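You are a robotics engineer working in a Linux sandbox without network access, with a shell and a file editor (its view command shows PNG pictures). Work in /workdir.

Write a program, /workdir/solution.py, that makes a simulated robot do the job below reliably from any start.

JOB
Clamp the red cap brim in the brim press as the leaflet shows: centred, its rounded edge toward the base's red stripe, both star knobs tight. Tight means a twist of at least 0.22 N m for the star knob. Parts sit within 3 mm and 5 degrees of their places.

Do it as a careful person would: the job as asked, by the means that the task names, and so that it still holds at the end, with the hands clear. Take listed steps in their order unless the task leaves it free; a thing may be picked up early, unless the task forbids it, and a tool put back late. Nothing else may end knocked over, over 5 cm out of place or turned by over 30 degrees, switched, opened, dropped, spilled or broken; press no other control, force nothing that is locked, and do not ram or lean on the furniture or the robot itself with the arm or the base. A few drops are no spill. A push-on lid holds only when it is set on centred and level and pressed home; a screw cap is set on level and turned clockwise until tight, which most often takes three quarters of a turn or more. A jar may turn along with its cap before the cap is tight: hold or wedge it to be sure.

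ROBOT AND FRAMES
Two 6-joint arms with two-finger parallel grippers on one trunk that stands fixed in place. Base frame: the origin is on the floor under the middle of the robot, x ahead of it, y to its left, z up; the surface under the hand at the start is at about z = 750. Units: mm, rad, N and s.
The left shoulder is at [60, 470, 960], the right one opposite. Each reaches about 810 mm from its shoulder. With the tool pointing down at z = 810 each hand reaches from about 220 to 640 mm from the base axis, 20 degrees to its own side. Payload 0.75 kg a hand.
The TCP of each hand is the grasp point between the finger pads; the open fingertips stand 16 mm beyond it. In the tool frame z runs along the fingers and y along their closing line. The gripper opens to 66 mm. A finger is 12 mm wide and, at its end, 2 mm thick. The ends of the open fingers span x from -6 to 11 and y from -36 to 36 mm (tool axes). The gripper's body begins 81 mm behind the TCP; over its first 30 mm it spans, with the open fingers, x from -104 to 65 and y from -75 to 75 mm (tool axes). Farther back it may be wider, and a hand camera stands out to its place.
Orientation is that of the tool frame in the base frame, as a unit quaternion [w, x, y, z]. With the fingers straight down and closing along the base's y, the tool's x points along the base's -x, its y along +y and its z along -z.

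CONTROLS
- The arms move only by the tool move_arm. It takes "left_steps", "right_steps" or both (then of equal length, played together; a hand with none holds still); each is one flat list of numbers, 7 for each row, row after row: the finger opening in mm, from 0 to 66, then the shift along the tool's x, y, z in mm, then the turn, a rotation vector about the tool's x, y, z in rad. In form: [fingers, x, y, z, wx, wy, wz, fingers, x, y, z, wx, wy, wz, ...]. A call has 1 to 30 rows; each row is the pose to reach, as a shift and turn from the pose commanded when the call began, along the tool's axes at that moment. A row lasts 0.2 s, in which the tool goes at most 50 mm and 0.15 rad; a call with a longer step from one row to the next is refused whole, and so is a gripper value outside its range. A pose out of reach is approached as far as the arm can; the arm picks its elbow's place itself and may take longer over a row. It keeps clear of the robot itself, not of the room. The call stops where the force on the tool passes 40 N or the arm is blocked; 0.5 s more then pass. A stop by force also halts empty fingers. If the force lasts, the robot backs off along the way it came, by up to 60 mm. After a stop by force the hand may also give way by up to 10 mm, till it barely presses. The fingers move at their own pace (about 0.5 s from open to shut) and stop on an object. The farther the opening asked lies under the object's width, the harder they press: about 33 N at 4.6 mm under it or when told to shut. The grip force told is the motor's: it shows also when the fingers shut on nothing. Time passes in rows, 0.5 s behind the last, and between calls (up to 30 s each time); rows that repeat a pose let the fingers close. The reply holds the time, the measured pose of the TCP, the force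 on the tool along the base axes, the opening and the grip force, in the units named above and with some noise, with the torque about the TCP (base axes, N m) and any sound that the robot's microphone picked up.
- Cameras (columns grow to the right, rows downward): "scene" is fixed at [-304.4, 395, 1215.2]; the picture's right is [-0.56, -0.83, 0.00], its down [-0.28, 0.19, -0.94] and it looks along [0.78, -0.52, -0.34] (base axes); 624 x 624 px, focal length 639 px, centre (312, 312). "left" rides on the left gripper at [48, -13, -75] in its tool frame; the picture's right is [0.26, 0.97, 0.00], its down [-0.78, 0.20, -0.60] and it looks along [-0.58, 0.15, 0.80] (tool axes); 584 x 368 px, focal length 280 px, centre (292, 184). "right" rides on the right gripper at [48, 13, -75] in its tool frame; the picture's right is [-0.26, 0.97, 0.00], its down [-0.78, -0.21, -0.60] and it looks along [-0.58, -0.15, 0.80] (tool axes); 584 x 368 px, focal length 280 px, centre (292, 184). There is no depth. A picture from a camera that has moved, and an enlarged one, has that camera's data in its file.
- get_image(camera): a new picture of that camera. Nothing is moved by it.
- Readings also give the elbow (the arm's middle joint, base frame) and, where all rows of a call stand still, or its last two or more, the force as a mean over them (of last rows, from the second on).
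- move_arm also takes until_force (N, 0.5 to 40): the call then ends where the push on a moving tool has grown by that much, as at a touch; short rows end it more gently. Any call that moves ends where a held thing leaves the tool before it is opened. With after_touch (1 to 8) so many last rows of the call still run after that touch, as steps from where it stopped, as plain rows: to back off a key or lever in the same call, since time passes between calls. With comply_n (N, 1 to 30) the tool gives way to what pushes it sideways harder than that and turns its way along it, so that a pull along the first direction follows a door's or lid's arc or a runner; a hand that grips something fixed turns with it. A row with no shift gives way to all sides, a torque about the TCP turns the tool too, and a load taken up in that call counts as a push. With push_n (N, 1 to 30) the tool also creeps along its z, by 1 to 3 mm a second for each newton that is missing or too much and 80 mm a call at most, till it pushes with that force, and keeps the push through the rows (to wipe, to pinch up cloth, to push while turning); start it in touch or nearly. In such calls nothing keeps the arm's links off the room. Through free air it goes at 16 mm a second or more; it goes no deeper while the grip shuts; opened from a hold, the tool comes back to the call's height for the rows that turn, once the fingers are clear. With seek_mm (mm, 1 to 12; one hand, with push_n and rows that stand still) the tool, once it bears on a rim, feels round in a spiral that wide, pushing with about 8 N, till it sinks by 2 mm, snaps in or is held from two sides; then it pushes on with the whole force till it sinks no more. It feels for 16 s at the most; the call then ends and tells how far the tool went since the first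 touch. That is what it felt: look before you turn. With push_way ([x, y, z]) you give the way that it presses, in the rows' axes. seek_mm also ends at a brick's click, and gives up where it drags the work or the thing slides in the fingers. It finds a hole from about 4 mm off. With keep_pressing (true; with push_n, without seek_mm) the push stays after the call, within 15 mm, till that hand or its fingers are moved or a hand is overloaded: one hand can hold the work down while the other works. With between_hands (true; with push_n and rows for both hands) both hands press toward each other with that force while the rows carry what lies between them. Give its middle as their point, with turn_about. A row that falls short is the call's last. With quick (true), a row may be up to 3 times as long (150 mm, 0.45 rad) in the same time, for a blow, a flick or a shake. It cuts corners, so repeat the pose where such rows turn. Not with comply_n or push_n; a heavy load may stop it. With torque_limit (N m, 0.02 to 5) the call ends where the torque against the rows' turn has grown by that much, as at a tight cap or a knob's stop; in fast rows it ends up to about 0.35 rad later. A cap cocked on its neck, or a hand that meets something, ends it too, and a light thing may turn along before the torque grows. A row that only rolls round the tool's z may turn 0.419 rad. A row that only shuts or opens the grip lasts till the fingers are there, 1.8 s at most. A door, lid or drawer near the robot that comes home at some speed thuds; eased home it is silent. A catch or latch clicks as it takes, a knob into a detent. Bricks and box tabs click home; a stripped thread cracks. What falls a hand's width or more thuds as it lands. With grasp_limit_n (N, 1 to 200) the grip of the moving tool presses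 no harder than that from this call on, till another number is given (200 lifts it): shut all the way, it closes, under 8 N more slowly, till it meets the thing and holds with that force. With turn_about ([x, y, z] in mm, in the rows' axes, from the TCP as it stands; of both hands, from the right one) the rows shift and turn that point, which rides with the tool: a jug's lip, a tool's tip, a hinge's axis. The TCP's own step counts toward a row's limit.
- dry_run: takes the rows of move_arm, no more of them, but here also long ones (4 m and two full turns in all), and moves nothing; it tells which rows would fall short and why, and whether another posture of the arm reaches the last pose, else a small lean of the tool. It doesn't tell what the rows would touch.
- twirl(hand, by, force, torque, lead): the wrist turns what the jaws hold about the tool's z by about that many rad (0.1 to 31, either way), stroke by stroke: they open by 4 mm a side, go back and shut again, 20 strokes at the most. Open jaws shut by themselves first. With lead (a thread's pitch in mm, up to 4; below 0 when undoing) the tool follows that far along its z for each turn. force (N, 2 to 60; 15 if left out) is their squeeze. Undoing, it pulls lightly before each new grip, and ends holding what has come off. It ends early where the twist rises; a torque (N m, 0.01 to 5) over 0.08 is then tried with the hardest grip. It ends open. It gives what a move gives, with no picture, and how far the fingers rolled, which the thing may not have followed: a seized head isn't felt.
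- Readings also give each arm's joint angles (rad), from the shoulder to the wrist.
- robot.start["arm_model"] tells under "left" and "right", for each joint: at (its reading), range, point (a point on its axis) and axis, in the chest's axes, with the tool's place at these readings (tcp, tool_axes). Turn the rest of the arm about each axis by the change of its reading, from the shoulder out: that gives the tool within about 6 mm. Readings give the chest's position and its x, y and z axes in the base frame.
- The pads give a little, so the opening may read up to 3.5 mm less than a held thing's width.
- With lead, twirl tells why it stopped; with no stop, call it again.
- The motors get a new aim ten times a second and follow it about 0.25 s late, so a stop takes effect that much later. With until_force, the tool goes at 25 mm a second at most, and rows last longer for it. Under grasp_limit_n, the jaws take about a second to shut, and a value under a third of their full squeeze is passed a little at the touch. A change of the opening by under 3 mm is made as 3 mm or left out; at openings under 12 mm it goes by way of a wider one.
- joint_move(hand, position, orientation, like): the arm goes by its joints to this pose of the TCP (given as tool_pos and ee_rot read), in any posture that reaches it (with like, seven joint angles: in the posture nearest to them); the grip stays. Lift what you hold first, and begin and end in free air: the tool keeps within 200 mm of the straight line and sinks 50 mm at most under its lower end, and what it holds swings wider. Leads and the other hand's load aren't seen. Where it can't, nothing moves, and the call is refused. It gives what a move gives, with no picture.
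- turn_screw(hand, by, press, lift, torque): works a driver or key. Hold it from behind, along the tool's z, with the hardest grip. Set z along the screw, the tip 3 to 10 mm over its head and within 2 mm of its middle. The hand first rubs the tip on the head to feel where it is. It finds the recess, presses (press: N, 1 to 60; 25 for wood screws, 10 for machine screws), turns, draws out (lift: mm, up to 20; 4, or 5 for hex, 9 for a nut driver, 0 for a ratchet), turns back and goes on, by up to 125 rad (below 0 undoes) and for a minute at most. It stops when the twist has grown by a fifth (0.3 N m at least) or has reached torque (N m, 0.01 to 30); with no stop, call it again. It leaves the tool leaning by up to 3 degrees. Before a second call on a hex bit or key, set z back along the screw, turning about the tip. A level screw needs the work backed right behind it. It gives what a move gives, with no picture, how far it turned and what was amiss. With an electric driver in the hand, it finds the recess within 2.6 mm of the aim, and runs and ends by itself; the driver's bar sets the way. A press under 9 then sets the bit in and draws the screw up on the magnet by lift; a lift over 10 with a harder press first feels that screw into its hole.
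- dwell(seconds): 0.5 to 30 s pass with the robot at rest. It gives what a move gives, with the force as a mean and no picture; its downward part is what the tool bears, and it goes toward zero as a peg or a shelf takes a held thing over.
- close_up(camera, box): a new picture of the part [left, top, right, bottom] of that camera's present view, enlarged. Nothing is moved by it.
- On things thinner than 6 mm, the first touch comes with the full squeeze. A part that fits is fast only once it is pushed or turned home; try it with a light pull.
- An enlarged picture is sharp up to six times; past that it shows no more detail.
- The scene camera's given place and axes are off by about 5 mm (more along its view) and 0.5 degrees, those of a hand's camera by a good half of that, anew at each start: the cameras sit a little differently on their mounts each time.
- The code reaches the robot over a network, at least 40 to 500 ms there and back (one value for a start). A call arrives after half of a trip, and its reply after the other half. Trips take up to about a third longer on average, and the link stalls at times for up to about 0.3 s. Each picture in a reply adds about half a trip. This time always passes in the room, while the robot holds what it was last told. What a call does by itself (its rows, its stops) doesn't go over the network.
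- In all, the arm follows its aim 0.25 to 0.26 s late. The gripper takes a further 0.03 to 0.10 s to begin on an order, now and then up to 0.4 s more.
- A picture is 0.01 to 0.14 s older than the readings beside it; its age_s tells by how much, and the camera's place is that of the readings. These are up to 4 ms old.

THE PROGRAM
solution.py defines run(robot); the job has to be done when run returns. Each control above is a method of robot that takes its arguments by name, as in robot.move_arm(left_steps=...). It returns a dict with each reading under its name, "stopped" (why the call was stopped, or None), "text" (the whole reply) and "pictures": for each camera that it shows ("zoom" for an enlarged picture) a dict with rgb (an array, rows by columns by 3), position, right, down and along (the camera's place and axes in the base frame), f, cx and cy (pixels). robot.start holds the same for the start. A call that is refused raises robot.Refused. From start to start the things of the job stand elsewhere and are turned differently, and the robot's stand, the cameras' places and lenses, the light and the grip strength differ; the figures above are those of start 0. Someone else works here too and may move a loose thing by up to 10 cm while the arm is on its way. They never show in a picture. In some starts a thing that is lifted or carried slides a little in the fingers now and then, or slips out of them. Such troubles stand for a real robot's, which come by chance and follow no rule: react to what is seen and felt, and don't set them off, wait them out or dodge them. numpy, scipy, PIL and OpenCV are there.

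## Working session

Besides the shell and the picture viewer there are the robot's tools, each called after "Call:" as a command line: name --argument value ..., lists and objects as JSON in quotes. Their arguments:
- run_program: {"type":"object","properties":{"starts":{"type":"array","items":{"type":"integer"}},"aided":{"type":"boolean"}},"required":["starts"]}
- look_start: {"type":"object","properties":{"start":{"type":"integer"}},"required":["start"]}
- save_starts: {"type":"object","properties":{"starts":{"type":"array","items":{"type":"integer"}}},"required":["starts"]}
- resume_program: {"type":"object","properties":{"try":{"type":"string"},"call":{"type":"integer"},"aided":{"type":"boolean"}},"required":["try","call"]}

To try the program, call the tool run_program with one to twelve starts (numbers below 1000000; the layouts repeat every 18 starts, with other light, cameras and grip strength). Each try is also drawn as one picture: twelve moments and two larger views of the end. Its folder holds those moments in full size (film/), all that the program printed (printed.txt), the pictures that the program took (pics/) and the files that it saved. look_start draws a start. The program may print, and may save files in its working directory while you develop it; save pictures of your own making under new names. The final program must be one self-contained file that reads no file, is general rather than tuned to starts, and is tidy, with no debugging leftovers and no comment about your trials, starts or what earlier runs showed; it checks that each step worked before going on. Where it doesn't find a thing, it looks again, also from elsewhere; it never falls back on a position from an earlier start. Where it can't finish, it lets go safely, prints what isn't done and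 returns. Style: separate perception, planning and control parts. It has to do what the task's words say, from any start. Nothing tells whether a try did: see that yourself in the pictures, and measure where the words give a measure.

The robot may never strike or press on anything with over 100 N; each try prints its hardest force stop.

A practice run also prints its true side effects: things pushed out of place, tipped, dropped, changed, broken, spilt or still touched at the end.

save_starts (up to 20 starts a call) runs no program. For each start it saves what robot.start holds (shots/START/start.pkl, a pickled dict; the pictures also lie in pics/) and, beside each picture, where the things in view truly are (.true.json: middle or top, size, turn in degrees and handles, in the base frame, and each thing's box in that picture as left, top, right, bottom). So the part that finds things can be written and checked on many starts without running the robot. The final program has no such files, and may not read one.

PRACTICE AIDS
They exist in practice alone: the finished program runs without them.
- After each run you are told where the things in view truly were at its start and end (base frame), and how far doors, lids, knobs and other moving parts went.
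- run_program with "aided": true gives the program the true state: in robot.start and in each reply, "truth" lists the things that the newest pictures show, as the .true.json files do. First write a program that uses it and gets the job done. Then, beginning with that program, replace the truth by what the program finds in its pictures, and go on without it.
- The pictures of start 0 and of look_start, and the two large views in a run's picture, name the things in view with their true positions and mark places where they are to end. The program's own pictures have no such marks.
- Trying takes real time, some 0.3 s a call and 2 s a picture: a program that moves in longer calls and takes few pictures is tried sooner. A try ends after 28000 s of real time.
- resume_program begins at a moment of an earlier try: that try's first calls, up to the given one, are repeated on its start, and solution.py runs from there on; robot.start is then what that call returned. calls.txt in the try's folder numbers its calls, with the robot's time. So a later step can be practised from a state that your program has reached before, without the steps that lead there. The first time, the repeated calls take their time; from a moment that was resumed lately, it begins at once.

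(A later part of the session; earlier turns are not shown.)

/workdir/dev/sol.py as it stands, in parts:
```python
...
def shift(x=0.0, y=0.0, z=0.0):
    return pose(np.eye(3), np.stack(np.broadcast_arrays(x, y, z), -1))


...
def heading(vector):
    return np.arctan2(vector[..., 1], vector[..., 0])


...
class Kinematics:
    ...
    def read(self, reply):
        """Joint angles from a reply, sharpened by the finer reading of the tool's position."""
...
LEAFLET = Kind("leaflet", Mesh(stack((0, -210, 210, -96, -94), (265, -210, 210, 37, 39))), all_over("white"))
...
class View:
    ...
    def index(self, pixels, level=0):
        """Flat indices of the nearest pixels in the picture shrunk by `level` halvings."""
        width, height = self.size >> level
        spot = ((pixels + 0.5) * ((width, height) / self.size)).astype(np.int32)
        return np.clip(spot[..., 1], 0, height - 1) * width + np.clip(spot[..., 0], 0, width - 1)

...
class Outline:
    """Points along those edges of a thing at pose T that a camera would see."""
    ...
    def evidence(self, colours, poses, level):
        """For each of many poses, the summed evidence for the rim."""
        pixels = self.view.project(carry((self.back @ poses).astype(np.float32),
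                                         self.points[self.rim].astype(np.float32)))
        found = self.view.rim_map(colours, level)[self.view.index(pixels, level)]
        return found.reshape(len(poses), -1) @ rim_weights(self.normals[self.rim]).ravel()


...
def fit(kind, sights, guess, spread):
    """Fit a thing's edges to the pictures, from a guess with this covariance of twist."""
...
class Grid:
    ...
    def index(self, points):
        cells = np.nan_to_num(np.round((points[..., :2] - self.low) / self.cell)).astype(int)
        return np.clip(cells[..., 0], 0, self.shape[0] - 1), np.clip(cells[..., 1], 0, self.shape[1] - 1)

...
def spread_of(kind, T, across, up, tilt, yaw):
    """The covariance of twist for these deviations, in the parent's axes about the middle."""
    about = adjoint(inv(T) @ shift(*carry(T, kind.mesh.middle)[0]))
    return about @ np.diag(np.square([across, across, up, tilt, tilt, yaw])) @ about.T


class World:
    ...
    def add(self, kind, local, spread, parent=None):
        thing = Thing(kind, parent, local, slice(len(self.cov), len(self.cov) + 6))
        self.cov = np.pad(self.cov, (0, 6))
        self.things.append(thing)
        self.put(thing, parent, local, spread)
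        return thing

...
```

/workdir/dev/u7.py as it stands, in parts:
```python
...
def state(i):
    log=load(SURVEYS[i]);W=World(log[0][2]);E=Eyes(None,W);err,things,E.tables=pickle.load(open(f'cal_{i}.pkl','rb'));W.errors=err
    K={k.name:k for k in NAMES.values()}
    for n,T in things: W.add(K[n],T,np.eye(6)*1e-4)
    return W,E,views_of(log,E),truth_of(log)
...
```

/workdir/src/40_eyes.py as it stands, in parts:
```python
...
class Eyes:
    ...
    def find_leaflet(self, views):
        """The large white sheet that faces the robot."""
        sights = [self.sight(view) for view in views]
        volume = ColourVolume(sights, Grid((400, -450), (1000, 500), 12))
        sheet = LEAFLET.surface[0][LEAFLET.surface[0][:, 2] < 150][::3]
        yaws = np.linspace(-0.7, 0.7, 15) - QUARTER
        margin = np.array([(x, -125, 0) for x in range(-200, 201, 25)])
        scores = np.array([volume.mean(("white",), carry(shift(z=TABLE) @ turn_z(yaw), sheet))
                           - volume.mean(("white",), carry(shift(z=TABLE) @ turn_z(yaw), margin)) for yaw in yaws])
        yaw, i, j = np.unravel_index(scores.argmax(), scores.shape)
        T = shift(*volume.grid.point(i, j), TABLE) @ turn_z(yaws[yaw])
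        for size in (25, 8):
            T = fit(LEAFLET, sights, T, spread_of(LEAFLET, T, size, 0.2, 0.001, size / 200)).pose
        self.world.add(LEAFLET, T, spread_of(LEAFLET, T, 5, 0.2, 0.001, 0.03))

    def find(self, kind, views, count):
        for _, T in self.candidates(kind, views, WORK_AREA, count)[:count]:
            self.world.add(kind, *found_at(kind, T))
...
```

```bash
cd /workdir && cat src/50_planning.py src/60_control.py
```

```text
# ======================================================================================
# Planning: what is in the way, and how the arms get past it
# ======================================================================================

def finger_points(*openings):
    """Points along the fingers' long edges and faces."""
    levels = np.array(FINGER_TIP + FINGER_ROOT)[::-1]
    z = np.array([16, 12, 7, 1, -6, -15, -25, -36, -50, -66])
    back, front, inner, outer = (np.interp(z, levels[:, 0], column) for column in levels.T[1:])
    edges = [(back, inner), (front, inner), (back, outer), (front, outer), ((back + front) / 2, outer)]
    return np.vstack([np.c_[x, side * (y + opening / 2), z][:10 if i == 0 else 2]
                      for i, opening in enumerate(openings) for x, y in edges for side in (1, -1)])


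# Centres of 12 mm balls that fill out the near side of the gripper's body and its cameras.
BODY_POINTS = np.array([(x, y, -93) for x in np.linspace(-92, 53, 8) for y in np.linspace(-63, 63, 7)]
                       + [(x, y, z) for x, z in ((-120, -125), (-120, -150), (55, -125)) for y in (-25, 0, 25)])


class Terrain:
    """The heights of all that stands on the table. What was not seen to be bare counts as clutter."""

    CLUTTER = 90.0
    MARGINS = ((0, 12), (2, 16), (4, 22), (8, 30), (16, 36), (28, 44))   # of fingers and of BODY_POINTS

    def __init__(self, world, known, without=None):
        self.heights = np.full(TABLE_GRID.shape, TABLE, np.float32)
        for thing in world.things:
            if thing is not without and thing.parent not in HANDS:
                points = carry(world.pose(thing), thing.kind.cloud)
                np.maximum.at(self.heights, TABLE_GRID.index(points), points[:, 2].astype(np.float32))
        self.heights = cv2.morphologyEx(self.heights, cv2.MORPH_CLOSE, np.ones((3, 3), np.uint8))
        self.heights[~known] = np.maximum(self.heights[~known], TABLE + self.CLUTTER)
        self.maps = {}

    def grown(self, margin):
        if margin not in self.maps:
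            self.maps[margin] = cv2.dilate(self.heights, disc(margin / TABLE_GRID.cell)) + margin - 1.5
        return self.maps[margin]

    def room(self, tools, near_points):
        """How many of the margins the gripper keeps at each pose; `near_points` ride with the tool."""
        tools, kept = tools.astype(np.float32), True
        for points, margins in zip((near_points, BODY_POINTS), zip(*self.MARGINS)):
            points = carry(tools, points.astype(np.float32))
            cells = np.ravel_multi_index(TABLE_GRID.index(points), TABLE_GRID.shape)
            kept = kept & np.array([(points[..., 2] > self.grown(m).ravel()[cells]).all(-1) for m in margins])
        return kept.sum(0)

    @cached_property
    def free_radius(self):
        """How far each cell lies from the nearest step in height."""
        steps = cv2.morphologyEx(self.heights, cv2.MORPH_GRADIENT, np.ones((3, 3), np.uint8)) > 1.5
        return ndimage.distance_transform_edt(~steps & (self.heights < TABLE + BOARD_TOP + 2)) * TABLE_GRID.cell


class Reach:
    """What one arm can reach, and by which way."""

    def __init__(self, world, hand):
        self.world, self.hand, self.model = world, hand, world.arms[hand]

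    @property
    def shoulder(self):
        return carry(self.world.stand(self.hand), self.model.shoulder[None])[0]

    def strain(self, tools):
        """What each tool pose costs the arm: little in mid range, infinite beyond it."""
        q = self.world.joints_for(self.hand, tools)
        bends = q[..., [2, 4]]
        fine = ((q > self.model.low + 0.12) & (q < self.model.high - 0.12)).all(-1) & (bends > 0.28).all(-1)
        return np.where(fine, 16 * (np.maximum(0.62 - bends, 0) ** 2).sum(-1) + 0.08 * q[..., 5] ** 2, np.inf)

    def raised(self, tool, heights):
        """The pose raised by each height, and drawn in where the arm is too short for that."""
        tools = shift(z=heights) @ tool
        wrist = carry(tools, np.array([[0, 0, -self.model.lengths[2]]]))[..., 0, :] - self.shoulder
        longest = max(0.975 * self.model.lengths[:2].sum(), norm(wrist[0]))
        excess = np.maximum(norm(wrist[:, :2]) - np.sqrt(longest ** 2 - wrist[:, 2] ** 2), 0)
        return shift(*(-excess[:, None] * unit(wrist[:, :2])).T) @ tools

    def line(self, start, end):
        """Joint readings that take the tool straight from one pose to another."""
        twist = offset(start, end)
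        shares = np.linspace(0, 1, 2 + int(norm(twist[:3]) / 12))[1:, None]
        return self.checked(self.world.joints_for(self.hand, start @ nudge(shares * twist)))

    def checked(self, path):
        if not ((path > self.model.low + 0.03) & (path < self.model.high - 0.03)).all():
            raise Trouble(f"the way leads out of the {self.hand} arm's reach")
        return path

    def route(self, goal, terrain, near_points):
        """Joint readings up, across and down to a tool pose, as low as leaves good room."""
        ends, options = (self.world.pose(self.hand), goal), []
        for level in max(end[2, 3] for end in ends) + np.array([0, 25, 50, 80, 120, 160]):
            up, down = (self.world.joints_for(self.hand, self.raised(end, np.linspace(0, level - end[2, 3], 5)))
                        for end in ends)
            path = np.vstack([up, down[::-1]])
            if ((path > self.model.low + 0.03) & (path < self.model.high - 0.03)).all():
                across = self.world.tool(self.hand, np.linspace(up[-1], down[-1], 60))
                options.append((terrain.room(across, near_points).min(), -level, path[1:]))
        room, _, path = max(options, key=lambda option: option[:2], default=(0, 0, None))
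        if room < 3:
            raise Trouble(f"the {self.hand} arm finds no clear way")
        return path

    def viewpoints(self, view, points, need, count, terrain=None):
        """Tool poses whose pictures, masked like `view`, cover the points according to need."""
        x, y, z, yaw, lean = (a.ravel() for a in np.meshgrid(
            np.arange(240, 530, 70), self.shoulder[1] - np.sign(self.shoulder[1]) * np.arange(0, 560, 60),
            [TABLE + 260] + [TABLE + 170] * (terrain is not None), np.arange(12) * WHOLE / 12, [-0.5, -0.25, 0, 0.3]))
        tools = shift(x, y, z) @ tool_down(yaw, lean)
        tools = tools[self.strain(tools) < 0.7]
        if terrain:
            tools = tools[terrain.room(tools, finger_points(WIDE_OPEN)) == len(terrain.MARGINS)]
        seen = carry(inv(tools @ self.world.mount(self.hand)), points)
        shown = view.is_free(view.project(seen)) * np.minimum(1, ((250 if terrain else 400) / norm(seen)) ** 3)
        chosen = []
        for _ in range(count):
            best = np.argmax(shown @ need)
            chosen.append(tools[best])
            need = need * (1 - 0.5 * shown[best])
            shown[norm(tools[:, :3, 3] - tools[best, :3, 3]) < 80] *= 0.7
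            shown[best] = 0
        return chosen


# ======================================================================================
# Planning: grasps, and places to change them
# ======================================================================================

@dataclass(eq=False)
class Seat:
    """A place for a thing: its pose in `parent`, and heights above that pose."""
    kind: Kind
    local: np.ndarray
    entry: float = 0.0      # where it may first touch on the way down
    drop: float = 1.0       # where it is let go
    parent: Thing = None
    thing: Thing = None     # what sits there


class Errand:
    """The cheapest way to get a thing to its seat, putting it down for a new grasp where need be."""

    ROOM_COSTS = np.array([np.inf, 5, 2, 0.7, 0, 0, 0])
    RISE = 25.0

    def __init__(self, world, reaches, terrain, thing, seat):
        self.world, self.reaches, self.terrain, self.thing, self.seat = world, reaches, terrain, thing, seat
        self.kind, self.grip = thing.kind, thing.kind.grip
        self.fingers = finger_points(self.grip.opening, self.grip.width + 6)

    def costs(self, poses, holds, rise):
        """For each hand, pose, twin and hold, the cost of having the tool there and `rise` above."""
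        local = (self.kind.twins[:, None] @ holds).reshape(-1, 4, 4)
        down, slant = -poses[:, 2, :3] @ local[:, :3, 2].T, np.abs(poses[:, 2, :3] @ local[:, :3, 1].T)
        i, j = np.nonzero((down > 0.55) & (slant < np.maximum(slant.min(1, keepdims=True) + 0.05, 0.16)))
        tools = poses[i] @ local[j]
        cost = np.array([np.maximum(reach.strain(tools), reach.strain(shift(z=rise) @ tools))
                         for reach in self.reaches.values()]) + 3 * np.arccos(np.minimum(down[i, j], 1)) ** 2
        for part in np.array_split(np.flatnonzero(np.isfinite(cost).any(0)), len(tools) // 4000 + 1):
            cost[:, part] += self.ROOM_COSTS[self.terrain.room(tools[part], self.fingers)]
        out = np.full((len(HANDS),) + down.shape, np.inf)
        out[:, i, j] = cost + 6 * slant[i, j]
        return out.reshape(len(HANDS), len(poses), -1, len(holds))

    def seat_costs(self, seat, holds):
        """As `costs`, at a seat. A knob goes on its stud only when held along the tool's axis."""
        T = shift(z=seat.drop + 1) @ self.world.pose(seat.parent) @ seat.local
        cost = self.costs(T[None], holds, max(seat.entry - seat.drop, 0) + self.RISE)[:, 0]
        if self.kind is KNOB and seat.parent:
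            star = carry(inv(holds), np.array([[0, 0, self.grip.station]]))[:, 0]
            cost[..., (holds[:, 2, 2] > -np.cos(0.1)) | (np.abs(star[:, 0]) > 2.5)] = np.inf
        return cost

    @cached_property
    def stopovers(self):
        """Resting poses on free, flat places."""
        grid, free = TABLE_GRID, self.terrain.free_radius.copy()
        cells = grid.point(*np.indices(grid.shape))
        free[np.min([norm(cells - reach.shoulder[:2]) for reach in self.reaches.values()], 0) > 600] = 0
        poses = []
        while len(poses) < 400 and free.max() > 32:
            best = np.unravel_index(np.argmax(np.minimum(free, 60) - np.abs(cells[..., 1] - self.midway) / 10
                                              - 100 * (free <= 32)), grid.shape)
            free[norm(cells - cells[best]) < 45] = 0
            for roll, period in self.kind.rests[:3 if self.kind is KNOB else 1]:
                yaws = np.arange(0, period - 0.01, WHOLE / 12) if roll or self.grip.spins < 3 else np.zeros(1)
                poses += list(self.kind.resting(roll, yaws, *cells[best], self.terrain.heights[best]))
        poses = np.reshape(poses, (-1, 4, 4))
        return poses[self.terrain.free_radius[grid.index(carry(poses, self.kind.surface[0]))].min(1) > 10]

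    @property
    def midway(self):
        return self.world.pose(self.seat.parent)[1, 3]

    @cached_property
    def tables(self):
        """The cost of each hand and hold at each stopover, and the cost of going on from each."""
        holds, fees = self.grip.holds
        at = self.costs(shift(z=1) @ self.stopovers, holds, 50).min(2)
        togo = self.seat_costs(self.seat, holds).min(1)
        for _ in range(2):
            onward = (at + (togo + fees)[:, None]).min((0, 2)) + self.grip.bother
            togo = np.minimum(togo, (at + onward[:, None]).min(1, initial=np.inf))
        return togo, onward

    def grasp(self, shunned=()):
        """The hand, and the tool's pose in the thing's axes, with which to take it up."""
        holds, fees = self.grip.holds
        T = self.world.pose(self.thing)
        level = turn_z(np.arctan2(-T[2, 0], T[2, 1]) * (self.grip.spins > 2 and abs(T[2, 2]) < 0.95))
        here = self.costs((T @ level)[None], holds, 50)[:, 0] + fees
        local = level @ self.kind.twins[:, None] @ holds
        for tool in shunned:
            here += 3 * (norm(offset(tool, T @ local.reshape(-1, 4, 4)) / np.repeat([25, 0.4], 3)) < 1
                         ).reshape(local.shape[:2])
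        total = here + self.seat_costs(self.seat, holds).min(1)[:, None]
        if total.min() > here.min() + self.grip.bother + 1:
            total = here + self.tables[0][:, None]
        if np.isinf(total.min()):
            raise Trouble(f"no hand can bring the {self.kind.name} to its place")
        hand, twin, hold = np.unravel_index(total.argmin(), total.shape)
        return HANDS[hand], local[twin, hold]

    def destination(self):
        """For the thing as it lies in the hand: the seat or a stopover, and the twin to set down there."""
        hand, holds = HANDS.index(self.thing.parent), inv(self.thing.local)[None]
        cost, seat = self.seat_costs(self.seat, holds)[hand, :, 0], self.seat
        if cost.min() > self.grip.bother + 1 and len(self.stopovers):
            others = self.costs(shift(z=1) @ self.stopovers, holds, 50)[hand, :, :, 0] + self.tables[1][:, None]
            if others.min() < cost.min():
                best = others.min(1).argmin()
                cost, seat = others[best], Seat(self.kind, self.stopovers[best])
        if np.isinf(cost.min()):
            raise Trouble(f"the {self.kind.name} cannot be set down as it is held")
        return seat, self.kind.twins[cost.argmin()]


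# ======================================================================================
# Planning: a place for the base
# ======================================================================================

class BasePlanner:
    """The base is too heavy to lift, but slides when drawn by a stud. States are (x, y, yaw)."""

    UPRIGHT_REACH, DRAG_REACH = 560.0, 640.0   # from the shoulder, with the tool upright and leant
    GYRATION, STEP = 111.0, 12.0
    RIM = np.array([(x, y, 0) for x in np.linspace(-135, 135, 9) for y in (-42, 0, 42) if y or abs(x) == 135])

    def __init__(self, world, reaches, terrain, seats):
        self.world, self.seats = world, seats
        self.shoulders = np.array([reach.shoulder[:2] for reach in reaches.values()])
        self.gap = ndimage.distance_transform_edt(terrain.heights < TABLE + 2) * TABLE_GRID.cell

    @staticmethod
    def lever(states, x):
        return np.asarray(x)[..., None] * np.stack([np.cos(states[:, 2]), np.sin(states[:, 2])], -1)

    def clearance(self, states):
        return self.gap[TABLE_GRID.index(carry(shift(*states.T[:2]) @ turn_z(states[:, 2]), self.RIM))].min(1)

    def awkwardness(self, states):
        """How far the tools would have to lean at the seats, and how many things would change hands."""
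        total = np.maximum(25 - self.clearance(states), 0) / 15
        for seat in self.seats:
            ways = states[:, :2] + self.lever(states, seat.local[0, 3]) - self.shoulders[:, None]
            along = np.abs((ways * self.lever(states, 1)).sum(-1)) if seat.kind.grip.spins < 3 else norm(ways)
            with np.errstate(invalid="ignore"):
                beyond = along - np.sqrt(self.UPRIGHT_REACH ** 2 - norm(ways) ** 2 + along ** 2 + 1e-6)
            beyond = np.nan_to_num(beyond, nan=500)
            cost = (np.maximum(beyond + 25, 0) / 25) ** 2 if seat.kind is KNOB else (np.maximum(beyond, 0) / 90) ** 2
            cost += np.maximum(beyond - (10 if seat.kind is KNOB else 110), 0)
            places = [self.world.pose(thing)[:2, 3] for thing in self.world.things if thing.kind is seat.kind]
            own = norm(self.shoulders - np.mean(places, 0)).argmin()
            total += np.minimum(cost[own], cost[1 - own] + seat.kind.grip.bother)
        return total

    def drags(self, start):
        """First drags (stud's x, shift) of the best plans of up to three drags; None is to stay."""
        states, spent, firsts = start[None], np.zeros(1), np.zeros((1, 3))
        tightest = min(self.clearance(states)[0] - 2, 8)
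        plans = [(self.awkwardness(states), firsts)]
        for depth in range(3):
            index, stud, way = (a.ravel() for a in np.meshgrid(
                np.arange(len(states)), (-STUD_X, STUD_X), np.arange(24) * WHOLE / 24))
            states, spent, firsts, found = states[index], spent[index] + 1.5, firsts[index], []
            step = self.STEP * np.c_[np.cos(way), np.sin(way)]
            hands = np.ones((len(states), len(HANDS)), bool)
            for count in range(1, 22):
                lever = self.lever(states, stud)
                hands &= norm((states[:, :2] + lever)[:, None] - self.shoulders) < self.DRAG_REACH
                turn = (lever[:, 0] * step[:, 1] - lever[:, 1] * step[:, 0]) / (STUD_X ** 2 + self.GYRATION ** 2)
                states = states + np.c_[lever + step, turn]
                states[:, :2] -= self.lever(states, stud)
                gap = self.clearance(states)
                spent = spent + self.STEP / 200 + (np.maximum(22 - gap, 0) / 25) ** 2
                firsts = firsts if depth else np.c_[stud, count * step]
                fine = (gap >= tightest) & hands.any(1)
                states, spent, firsts, stud, step, hands = (a[fine] for a in (states, spent, firsts, stud, step, hands))
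                found.append((states, spent, firsts))
            states, spent, firsts = (np.concatenate(parts) for parts in zip(*found))
            order = np.argsort(spent)
            order = order[np.unique(np.round(states[order] / (8, 8, 0.06)), axis=0, return_index=True)[1]]
            states, spent, firsts = states[order], spent[order], firsts[order]
            plans.append((spent + self.awkwardness(states), firsts))
            order = np.unique(np.r_[np.argsort(plans[-1][0])[:100], np.arange(0, len(spent), len(spent) // 250 + 1)])
            states, spent, firsts = states[order], spent[order], firsts[order]
        totals, firsts = (np.concatenate(parts) for parts in zip(*plans))
        order = np.argsort(totals)
        order = order[np.sort(np.unique(firsts[order], axis=0, return_index=True)[1])]
        return [(first[0], first[1:]) if first[0] else None for first in firsts[order[:40]]]


# ======================================================================================
# Control
# ======================================================================================

class Link:
    """The robot; passes each new reading on to the world's estimate."""

    def __init__(self, robot, world):
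        self.robot, self.world, self.reply = robot, world, robot.start

    def call(self, name, **arguments):
        try:
            reply = getattr(self.robot, name)(**arguments)
        except self.robot.Refused as refusal:
            raise Trouble(f"{name} was refused: {refusal}") from refusal
        if "left_opening" in reply:
            self.reply = reply
            self.world.follow({hand: arm.read(reply) for hand, arm in self.world.arms.items()})
        return reply


class Arm:
    """One arm. Its soft joints trail their commands, so each command leads by the expected lag.

    The lag has a part from the arm's weight and a part from friction, which opposes the motion.
    """

    SAG = np.array([0, 0.021, 0.010, 0, 0, 0])
    FRICTION = np.array([0.0045, 0.002, 0.002, 0.002, 0.002, 0.003])
    FRICTION_BY_LOAD = np.array([0, 0.011, 0.004, 0, 0, 0])
    SMALLEST_STEP = np.array([0.0003, 0.001, 0.002, 0.001, 0.0005, 0.001])

    def __init__(self, link, hand):
        self.link, self.world, self.hand = link, link.world, hand
        self.model = self.world.arms[hand]
        self.aim, self.opening = None, WIDE_OPEN

    @property
    def q(self):
        return self.world.last_joints[self.hand]

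    @property
    def tool(self):
        return self.world.pose(self.hand)

    def reading(self, name):
        return self.link.reply[f"{self.hand}_{name}"]

    def lag(self, q, way):
        loads = self.model.loads(q)
        return way * (self.FRICTION + self.FRICTION_BY_LOAD * np.abs(loads)) - self.SAG * loads

    def jump(self, q):
        """Go by the robot's own joint move, after which the commanded pose is known exactly."""
        T = self.model.tool(q)
        self.link.call("joint_move", hand=self.hand, position=T[:3, 3].tolist(),
                       orientation=np.roll(Rotation.from_matrix(T[:3, :3]).as_quat(), 1).tolist(),
                       like=self.model.as_read(q).tolist())
        self.aim = q

    def send(self, commands, **options):
        """Play commanded joint angles, one set a row."""
        for part in np.array_split(commands, -(-len(commands) // 30)):
            rows = offset(self.model.tool(self.aim), self.model.tool(part))
            steps = np.c_[np.full(len(rows), self.opening), rows].ravel().tolist()
            reply = self.link.call("move_arm", **{self.hand + "_steps": steps}, **options)
            self.aim = self.q if reply["stopped"] else part[-1]
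            if reply["stopped"]:
                raise Trouble(f"the {self.hand} arm was stopped: {reply['stopped']}")

    def paced(self, commands, speed):
        """Rows along a dense path of commands, easing in and out, at up to `speed` mm a row."""
        tools = self.model.tool(commands)
        steps = offset(tools[:-1], tools[1:])
        rows = np.maximum(norm(steps[:, :3]) / speed, norm(steps[:, 3:]) / min(0.006 * speed, 0.14))
        rows = np.r_[0, np.cumsum(rows + 1e-9)]
        count = np.arange(int(rows[-1]) + 3)
        ramp = np.cumsum(np.minimum(np.minimum(count, count[::-1]) + 0.5, 1.5))
        return np.transpose([np.interp(ramp / ramp[-1] * rows[-1], rows, joint) for joint in commands.T])

    def follow(self, path, speed=40.0):
        """Move through these joint readings, straight in the joints between them."""
        corners = np.vstack([self.q, path])
        commands, way, lag = [self.aim[None]], np.zeros(6), self.aim - self.q
        for start, end in zip(corners, corners[1:]):
            way = np.where(np.abs(end - start) > self.SMALLEST_STEP, np.sign(end - start), way)
            dense = np.linspace(start, end, 2 + int(np.abs(end - start).max() / 0.02))
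            commands.append(dense + np.where(way != 0, self.lag(dense, way), lag))
        self.send(self.paced(np.vstack(commands), speed))
```

```bash
cd /workdir && cat build.py dev/dv.py dev/log.py dev/x_survey.py dev/u5.py dev/u7.py
```

```text
import glob,sys
def text(): return ''.join(open(f).read() for f in sorted(glob.glob('/workdir/src/[0-9]*.py'))).rstrip()+'\n'
if __name__=='__main__':
    t=text();open('/workdir/dev/sol.py','w').write(t)
    if len(sys.argv)>1:
        tail='' if sys.argv[1]=='final' else '\n\n'+''.join(open('/workdir/dev/'+a+'.py').read() for a in sys.argv[1:])
        open('/workdir/solution.py','w').write(t+tail)
"""dev helpers"""
from sol import *
import pickle,glob,json,os,sys,time
np.set_printoptions(precision=2,suppress=True,linewidth=220)
def load(run):
    run=run if run[0]=='/' else '/workdir/runs/'+run
    log=pickle.load(open(run+'/log.pkl','rb'))
    fs=sorted([f for f in glob.glob(run+'/pics/*.png') if not f.split('/')[-1].startswith('000_')],key=lambda f:int(f.split('/')[-1].split('_')[0]))
    k=0
    for c,p in log[0][2]['pictures'].items(): p['file']=run+f'/pics/000_{c}.png'
    for e in log[1:]:
        for c,p in e[2]['pictures'].items(): p['file']=fs[k]; k+=1
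    return log
def rgb(p): return cv2.imread(p['file'])[:,:,::-1].copy()
def save(ims,out='a',cols=2):
    h=max(i.shape[0] for i in ims);w=max(i.shape[1] for i in ims);M=np.zeros((h*((len(ims)+cols-1)//cols),w*cols,3),'uint8')
    for k,i in enumerate(ims): M[k//cols*h:k//cols*h+i.shape[0],k%cols*w:k%cols*w+i.shape[1]]=i
    cv2.imwrite(f'/workdir/v/{out}.png',M[:,:,::-1])
NAMES={'press base':BASE,'brim board':BRIM_BOARD,'clamp board':CLAMP_BOARD,'lower mould':LOWER,'upper mould':UPPER,'cap brim':BRIM,'stop sleeve':SLEEVE,'washer':WASHER,'star knob':KNOB,'brim press leaflet':LEAFLET}
SURVEYS=[f'009_start{i}' for i in range(18,27)]+[f'010_start{i}' for i in range(27,36)]
def truth_of(log):
    out=[]
    for e in log:
        for t in e[2].get('truth',[]):
            if 'yaw' in t and not any(o['name']==t['name'] and norm(np.subtract(o['centre'],t['centre']))<15 for o in out): out.append(t)
    return out
def truth_pose(t):
    k=NAMES[t['name']];yaw=np.radians(t['yaw'])+{BRIM_BOARD:np.pi/2,CLAMP_BOARD:np.pi/2,KNOB:np.pi/6}.get(k,0)
    if t['tilt'] not in(0,180): return None
    return k.resting(np.radians(t['tilt']),yaw,*t['centre'][:2],t['foot_top_z'][0])
def views_of(log,eyes):
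    last=log[0][2];out=[]
    for i,e in enumerate(log):
        r=e[2]
        if 'left_opening' in r: last=r
        if i and e[0] in('get_image','close_up'):
            p=list(r['pictures'].values())[0];v=eyes.view_of(e[1]['camera'],dict(p,rgb=rgb(p)),last);v.i=i;v.file=p['file'];out.append(v)
    return out
def overlay(eyes,v,scale=1,gain=1.5,things=None):
    im=cv2.resize(np.clip(v.rgb*gain,0,255).astype('uint8'),None,fx=scale,fy=scale,interpolation=cv2.INTER_CUBIC)
    for t in things or eyes.world.things:
        o=Outline(t.kind,eyes.world.pose(t,v.joints),eyes.sight(v,t),1500)
        ok=v.is_free(o.pixels)
        for (x,y),r in zip((o.pixels[ok]+.5)*scale,o.rim[ok]): im[int(y),int(x)]=(0,255,0) if r else (0,255,255)
    return im
import pickle as _pickle, time as _time
class Log:
    def __init__(s,robot):
        s.r=robot;s.start=robot.start;s.Refused=robot.Refused;s.log=[('start',{},s.strip(robot.start),None)];s.tag=None
    def strip(s,r):
        r=dict(r);r['pictures']={k:{a:b for a,b in p.items() if a!='rgb'} for k,p in r['pictures'].items()};return r
    def __getattr__(s,n):
        def f(**k):
            try: r=getattr(s.r,n)(**k)
            except s.Refused as e:
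                s.log.append((n,k,{'refused':str(e),'pictures':{}},s.tag)); raise
            s.log.append((n,k,s.strip(r),s.tag)); return r
        return f
    def save(s): _pickle.dump(s.log,open('log.pkl','wb'))
def survey_views(start,count=6):
    gx,gy=np.meshgrid(np.arange(170,700,25.),np.arange(-440,480,25.));P=np.c_[gx.ravel(),gy.ravel(),np.full(gx.size,760.)]
    Q={};V={}
    for h,s in zip(HANDS,(1,-1)):
        K=Kinematics(start,h);p=start['pictures'][h];M=inv(K.start_tool)@pose(square_up(np.transpose([p['right'],p['down'],p['along']])),p['position'])
        m=np.ones((368,584),'uint8')
        for sd in(1,-1):
            me=finger_mesh(sd,FINGER_TIP+FINGER_ROOT,2);W=carry(inv(M)@shift(y=sd*33),me.vertices);uv=W[:,:2]/np.maximum(W[:,2:],1)*279.6+(291.5,183.5)
            for f in me.faces: cv2.fillConvexPoly(m,uv[f].round().astype(np.int32),0)
        m[:8]=m[-8:]=0;m[:,:8]=m[:,-8:]=0
        x,y,yaw,lean=[a.ravel() for a in np.meshgrid([240,310,380,450,520],s*np.arange(-40,340,60.),np.arange(12)*np.pi/6,[-.5,-.25,0])]
        T=shift(x,y,1010.)@tool_down(yaw,lean);q=K.solve(T);ok=((q>K.low+.15)&(q<K.high-.15)).all(1)&(q[:,2]>.6)&(q[:,4]>.5)
        q,T=q[ok],T[ok];C=carry(inv(T@M),P);uv=C[...,:2]/np.maximum(C[...,2:],1)*279.6+(291.5,183.5)
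        u,v=np.clip(uv[...,0],0,583).astype(int),np.clip(uv[...,1],0,367).astype(int)
        V[h]=m[v,u]*np.minimum(1,(400/norm(C))**3);Q[h]=q
    out={h:[] for h in HANDS}
    for h,s in zip(HANDS,(1,-1)):
        need=np.exp(-((P[:,0]-420)/230)**2-((P[:,1]-s*150)/260)**2)
        for i in range(count):
            k=np.argmax(V[h]@need);need*=1-.5*V[h][k];out[h].append(Q[h][k])
    return out,need.reshape(gx.shape)
def run(robot):
    robot=Log(robot)
    try:
        views,_=survey_views(robot.start);K={h:Kinematics(robot.start,h) for h in HANDS};aim={}
        park={h:K[h].solve(shift(300,s*440,1110)@tool_down(0)) for h,s in zip(HANDS,(1,-1))}
        for h in HANDS:
            T=K[h].tool(park[h]);x,y,z,w=Rotation.from_matrix(T[:3,:3]).as_quat()
            robot.joint_move(hand=h,position=T[:3,3].tolist(),orientation=[w,x,y,z],like=K[h].as_read(park[h]).tolist());aim[h]=park[h]
        robot.get_image(camera='scene')
        def go(h,q):
            f=np.linspace(0,1,200)[:,None];qs=aim[h]+f*(q-aim[h]);T=K[h].tool(qs);d=offset(T[:-1],T[1:]);c=np.r_[0,np.cumsum(np.maximum(norm(d[:,:3])/44,norm(d[:,3:])/.135))]
            n=int(np.ceil(c[-1]));qs=aim[h]+np.interp(np.arange(1,n+1)/n*c[-1],c,f[:,0])[:,None]*(q-aim[h])
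            for part in np.array_split(qs,int(np.ceil(n/20))):
                rows=offset(K[h].tool(aim[h]),K[h].tool(part));r=robot.move_arm(**{h+'_steps':np.c_[np.full(len(rows),66),rows].ravel().tolist()});aim[h]=part[-1]
                if r['stopped']: print(r['stopped'])
            lag=aim[h]-K[h].read(r)
            if np.abs(lag).max()>.05: print('lag',lag)
        for h in HANDS:
            todo=list(views[h])
            while todo:
                k=np.argmin([np.abs(q-aim[h]).max() for q in todo]);go(h,todo.pop(k));robot.get_image(camera=h)
            go(h,park[h])
    finally: robot.save()
from dv import *
def err(W,t,tr):
    T=W.pose(t);c=t.kind.middle_at(T);best=min([x for x in tr if NAMES.get(x['name']) is t.kind],key=lambda x:norm(x['centre'][:2]-c[:2]),default=None)
    return (c[:2]-best['centre'][:2],best) if best else (None,None)
def judge(W,tr):
    bad=[];d=np.median([err(W,t,tr)[0] for t in W.things if err(W,t,tr)[1]],0)
    for t in W.things:
        e,b=err(W,t,tr)
        if b is None: continue
        e=e-d;T=W.pose(t);tilt=np.degrees(np.arccos(T[2,2]));z=carry(T,t.kind.mesh.vertices)[:,2].max()
        if t.kind is LEAFLET: e=(T[:2,3]-b['centre'][:2]-d)/2
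        dyaw=abs(wrap(heading(T[:3,0])-np.radians(b['yaw']))) if t.kind in(BASE,BRIM,LEAFLET) else 0
        if norm(e)>8 or abs(tilt-b['tilt'])>6 or dyaw>.1 or (abs(z-b['foot_top_z'][1])>7 and 'board' not in t.kind.name): bad.append((t.kind.name,e.round().tolist(),round(tilt),b['tilt'],round(z),b['foot_top_z']))
    return bad
def survey(run,verbose=False):
    log=load(run);W=World(log[0][2]);E=Eyes(None,W);V=views_of(log,E);tr=truth_of(log);t0=time.time();msg=[run.split('start')[1]]
    c0=E.candidates
    def cand(k,v,a,n,**kw):
        C=c0(k,v,a,n,**kw);msg.append(k.name[:3]+' '+'/'.join('%d'%(100*c[0]) for c in C[:n+1]));return C
    E.candidates=cand
    E.find_landmarks(V);E.find_all(V)
    print(*msg,'%.0fs'%(time.time()-t0),len(W.things),judge(W,tr),flush=True)
    return W,E,V
if __name__=='__main__':
    for a in sys.argv[1:]:
        W,E,V=survey(SURVEYS[int(a)])
        pickle.dump((W.errors,[(t.kind.name,t.local) for t in W.things],E.tables),open('cal_%s.pkl'%a,'wb'));np.save('known_%s.npy'%a,np.packbits(E.known))
    if len(sys.argv)==2: save([overlay(E,v) for v in V[1:5]+V[7:11]])
from dv import *
def state(i):
    log=load(SURVEYS[i]);W=World(log[0][2]);E=Eyes(None,W);err,things,E.tables=pickle.load(open(f'cal_{i}.pkl','rb'));W.errors=err
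    K={k.name:k for k in NAMES.values()}
    for n,T in things: W.add(K[n],T,np.eye(6)*1e-4)
    return W,E,views_of(log,E),truth_of(log)
def ortho(E,v,T,hx,hy,z,s):
    x,y=np.meshgrid(np.arange(-hx*s,hx*s)/s,-np.arange(-hy*s,hy*s)/s);P=carry(inv(E.world.camera(v))@T,np.c_[x.ravel(),y.ravel(),np.full(x.size,z)])
    uv=v.project(P).reshape(*x.shape,2).astype('float32');im=cv2.remap(np.clip(v.rgb*1.5,0,255).astype('uint8'),uv,None,cv2.INTER_CUBIC)
    return im
def grid(im,hx,hy,s,step=20):
    for g in range(-200,201,step):
        for h in range(-200,201,step): cv2.circle(im,(int((g+hx)*s),int((hy-h)*s)),1 if g or h else 3,(0,255,255),-1)
    return im
if __name__=='__main__':
    ims=[]
    for i in(15,2):
      if i==2:
        W,E,V,tr=state(i)
        for v in V[7:13]: ims.append(grid(ortho(E,v,W.pose(W.things[1]),150,90,23,1.7),150,90,1.7))
        for v in V[1:7]: ims.append(grid(ortho(E,v,W.pose(W.things[0]),150,90,8,1.7),150,90,1.7))
        for t in W.things: print(t.kind.name,(inv(W.pose(W.things[0 if t.kind is BRIM else 1]))@W.pose(t))[:3,3])
    save(ims,cols=3)
```

View /workdir/start0/pics/000_scene.png

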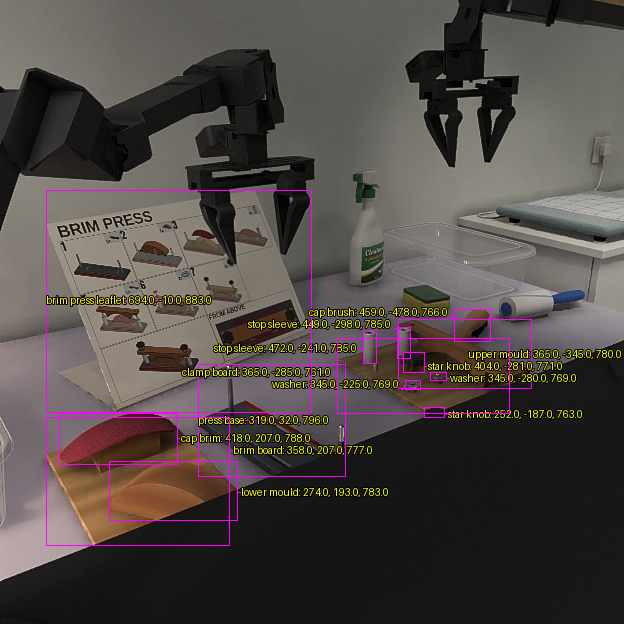

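```bash
cd /workdir/dev && cat u6.py && OMP_NUM_THREADS=1 python u6.py && ls ../v && cat ../shots/0/pics/000_scene.true.json | head -c 2500
```

```text
from dv import *
ims=[]
for n,run in enumerate(SURVEYS):
    tr=truth_of(load(run));im=np.full((330,430,3),255,'uint8');S=.36
    P=lambda p:(int(215-p[1]*S),int(330-(p[0]-20)*S))
    for s in(1,-1): cv2.circle(im,P((60,470*s)),int(575*S),(200,200,255),1)
    for t in tr:
        c=np.array(t['centre'][:2]);sz=t.get('size');y=np.radians(t['yaw'])
        if n==0: print(t['name'],t['centre'],sz,t['yaw'],t['foot_top_z'])
        R=turn_z(y)[:2,:2];a,b=sz[0]/2,sz[1]/2
        col={'press base':(0,0,0),'cap brim':(255,0,0),'stop sleeve':(0,150,0),'star knob':(0,0,255),'washer':(0,200,200),'lower mould':(200,100,0),'upper mould':(200,100,0)}.get(t['name'],(150,150,150))
        cv2.polylines(im,[np.array([P(c+R@v) for v in[(a,b),(-a,b),(-a,-b),(a,-b)]])],True,col,1)
        if t['tilt']>2: cv2.putText(im,str(t['tilt']),P(c+(12,0)),0,.35,col)
        if t['name']=='press base':
            for s in(1,-1): cv2.circle(im,P(c+R@(112*s,0)),3,(0,0,0),-1)
            cv2.line(im,P(c+R@(130,-36)),P(c+R@(-130,-36)),(255,0,0),2)
    cv2.putText(im,str(n),(5,20),0,.7,(0,0,0));cv2.rectangle(im,(0,0),(429,329),(0,0,0));ims.append(im)
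save(ims,cols=4)
press base [319.0, 32.0, 796.0] [270.0, 85.0, 93.0] 8.0 [750.0, 843.0]
lower mould [274.0, 193.0, 783.0] [159.0, 46.0, 50.0] -143.0 [758.0, 808.0]
cap brim [418.0, 207.0, 788.0] [152.0, 68.0, 38.0] -90.0 [769.0, 807.0]
upper mould [365.0, -345.0, 780.0] [260.0, 40.0, 43.0] 0.0 [758.0, 801.0]
stop sleeve [449.0, -298.0, 785.0] [20.0, 19.0, 54.0] -87.0 [758.0, 812.0]
washer [345.0, -225.0, 769.0] [24.0, 23.0, 3.0] -90.0 [768.0, 771.0]
stop sleeve [472.0, -241.0, 785.0] [20.0, 19.0, 54.0] 0.0 [758.0, 812.0]
washer [345.0, -280.0, 769.0] [24.0, 23.0, 3.0] -90.0 [768.0, 771.0]
star knob [404.0, -281.0, 771.0] [37.0, 37.0, 26.0] -76.0 [758.0, 784.0]
star knob [252.0, -187.0, 763.0] [37.0, 37.0, 26.0] 0.0 [750.0, 776.0]
clamp board [365.0, -285.0, 761.0] [170.0, 290.0, 23.0] -90.0 [750.0, 773.0]
brim board [358.0, 207.0, 777.0] [170.0, 260.0, 54.0] -90.0 [750.0, 804.0]
cap brush [459.0, -478.0, 766.0] [175.0, 38.0, 32.0] -62.0 [750.0, 782.0]
brim press leaflet [694.0, -10.0, 883.0] [420.0, 193.0, 265.0] -78.0 [750.0, 1015.0]
box lid [513.0, 458.0, 850.0] [233.0, 367.0, 15.0] -88.0 [842.0, 858.0]
storage box [513.0, 458.0, 800.0] [224.0, 358.0, 100.0] -88.0 [750.0, 850.0]
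a.png
b.png
c.png
{"time_s": 0.0, "things": [{"name": "press base", "centre": [319.0, 32.0, 796.0], "size": [270.0, 85.0, 93.0], "yaw": 8.0, "tilt": 0, "foot_top_z": [750.0, 843.0], "box": [198, 364, 345, 476]}, {"name": "lower mould", "centre": [274.0, 193.0, 783.0], "size": [159.0, 46.0, 50.0], "yaw": -143.0, "tilt": 0, "foot_top_z": [758.0, 808.0], "box": [109, 461, 237, 520]}, {"name": "cap brim", "centre": [418.0, 207.0, 788.0], "size": [152.0, 68.0, 38.0], "yaw": -90.0, "tilt": 0, "foot_top_z": [769.0, 807.0], "box": [59, 413, 177, 464]}, {"name": "upper mould", "centre": [365.0, -345.0, 780.0], "size": [260.0, 40.0, 43.0], "yaw": 0.0, "tilt": 0, "foot_top_z": [758.0, 801.0], "box": [398, 319, 531, 388]}, {"name": "stop sleeve", "centre": [449.0, -298.0, 785.0], "size": [20.0, 19.0, 54.0], "yaw": -87.0, "tilt": 0, "foot_top_z": [758.0, 812.0], "box": [397, 327, 410, 358]}, {"name": "washer", "centre": [345.0, -225.0, 769.0], "size": [24.0, 23.0, 3.0], "yaw": -90.0, "tilt": 0, "foot_top_z": [768.0, 771.0], "box": [405, 380, 420, 389]}, {"name": "stop sleeve", "centre": [472.0, -241.0, 785.0], "size": [20.0, 19.0, 54.0], "yaw": 0.0, "tilt": 0, "foot_top_z": [758.0, 812.0], "box": [363, 330, 376, 363]}, {"name": "washer", "centre": [345.0, -280.0, 769.0], "size": [24.0, 23.0, 3.0], "yaw": -90.0, "tilt": 0, "foot_top_z": [768.0, 771.0], "box": [430, 372, 446, 380]}, {"name": "star knob", "centre": [404.0, -281.0, 771.0], "size": [37.0, 37.0, 26.0], "yaw": -77.0, "tilt": 0, "foot_top_z": [758.0, 784.0], "box": [403, 352, 424, 372]}, {"name": "star knob", "centre": [252.0, -187.0, 763.0], "size": [37.0, 37.0, 26.0], "yaw": 0.0, "tilt": 0, "foot_top_z": [750.0, 776.0], "box": [424, 407, 444, 417]}, {"name": "brim board", "centre": [358.0, 207.0, 777.0], "size": [170.0, 260.0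, 54.0], "yaw": -90.0, "tilt": 0, "foot_top_z": [750.0, 804.0], "box": [46, 417, 229, 545]}, {"name": "clamp board", "centre": [365.0, -285.0, 761.0], "size": [170.0, 290.0, 23.0], "yaw": -90.0, "tilt": 0, "foot_top_z": [750.0, 773.0], "box": [337, 338, 509, 413]}, {"name": "brim press leaflet", "centre": [694.0, -10.0, 883.0], "size": [420.0, 193.0, 265.0], "yaw": -78.0, "tilt": 0, "foot_top_z": [750.0, 1015.0], "box": [46, 190, 311, 412]}, {"name": "cap brush", "centre": [459.0, -478.0, 766.0], "size": [175.0, 38.0, 32.0], "yaw": -62.0, "tilt": 0, "foot_top_z": [750.0, 782.0], "box": [454, 309, 490, 341]}]}
```

View /workdir/v/a.png

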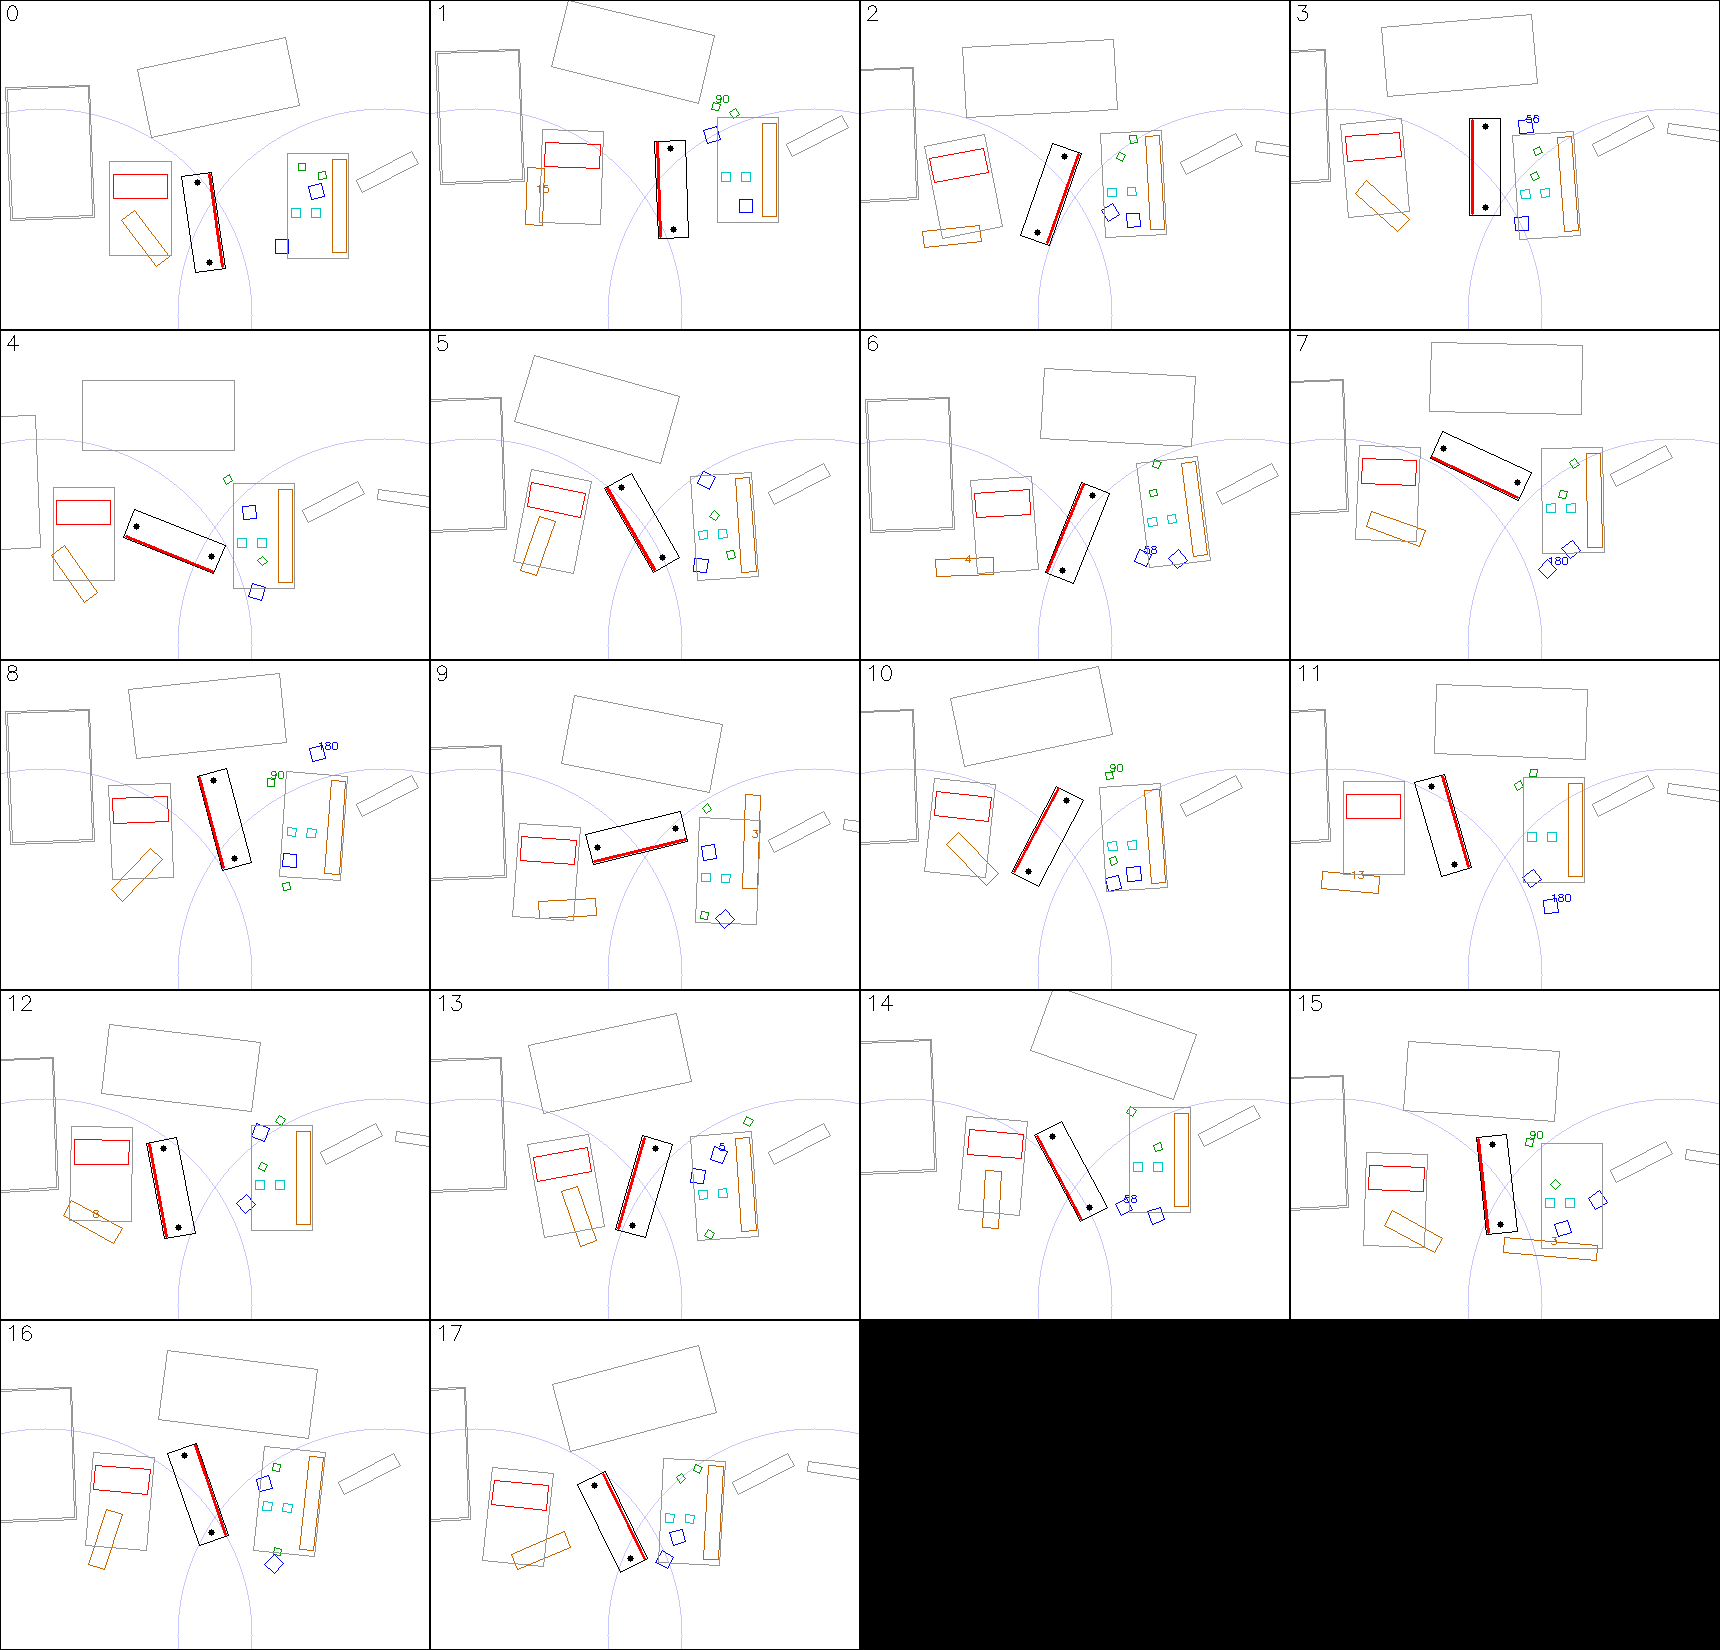

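```bash
cd /workdir && python - <<'E'
import re
p='src/40_eyes.py';s=open(p).read()
old=s[s.index("        for size in (25, 8):\n            T = fit(LEAFLET"):s.index("        self.world.add(LEAFLET, T")]
new='''        for size in (25, 8):
            T = fit(LEAFLET, sights, T, spread_of(LEAFLET, T, size, 0.2, 0.001, size / 200)).pose
            slid = T @ shift(x=np.arange(-450, 450, 5))
            T = slid[np.argmax(sum(Outline(LEAFLET, T, sight, 260).evidence(LEAFLET.colours, slid, 2)
                                   for sight in sights))]
'''
s=s.replace(old,new);open(p,'w').write(s)
E
python build.py; cd dev; cat > w1.py <<'E'
from u7 import *
for i in map(int,sys.argv[1:]):
    W,E,V,tr=state(i);W.things=[t for t in W.things if t.kind is not LEAFLET]
    t0=time.time();E.find_leaflet(V);T=W.things[-1].local;b=[t for t in tr if 'leaflet' in t['name']][0]
    print(i,T[:2,3]-b['centre'][:2],np.degrees(heading(T[:3,0])).round()-b['yaw'],'%.1f'%(time.time()-t0),flush=True)
E
export OMP_NUM_THREADS=1; (python w1.py 0 1 2 3 4 5 6 7 8 > o1.txt &  python w1.py 9 10 11 12 13 14 15 16 17 > o2.txt; wait); cat o1.txt o2.txt
```

```text
0 [ 45.16 286.22] -41.0 3.5
1 [5.32 3.12] 0.0 3.3
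2 [  86.65 -160.31] 23.0 3.5
3 [179.86 459.18] -41.0 3.2
4 [ 107.14 -315.25] 37.0 3.2
5 [  29.18 -320.73] 42.0 3.2
6 [138.81 324.91] -38.0 3.3
7 [144.43 332.67] -42.0 3.0
8 [153.08 444.33] -39.0 3.0
9 [-3.65 -0.93] 0.0 3.6
10 [171.16 583.56] -37.0 3.2
11 [ 36.84 247.54] -41.0 3.3
12 [  57.32 -337.89] 35.0 3.4
13 [-80.67 108.29] -33.0 3.3
14 [-3.17 -6.52] 0.0 3.4
15 [  91.7  -322.26] 37.0 3.4
16 [ 4.16 -4.31] 0.0 3.5
17 [ 16.89 297.99] -39.0 3.3
```

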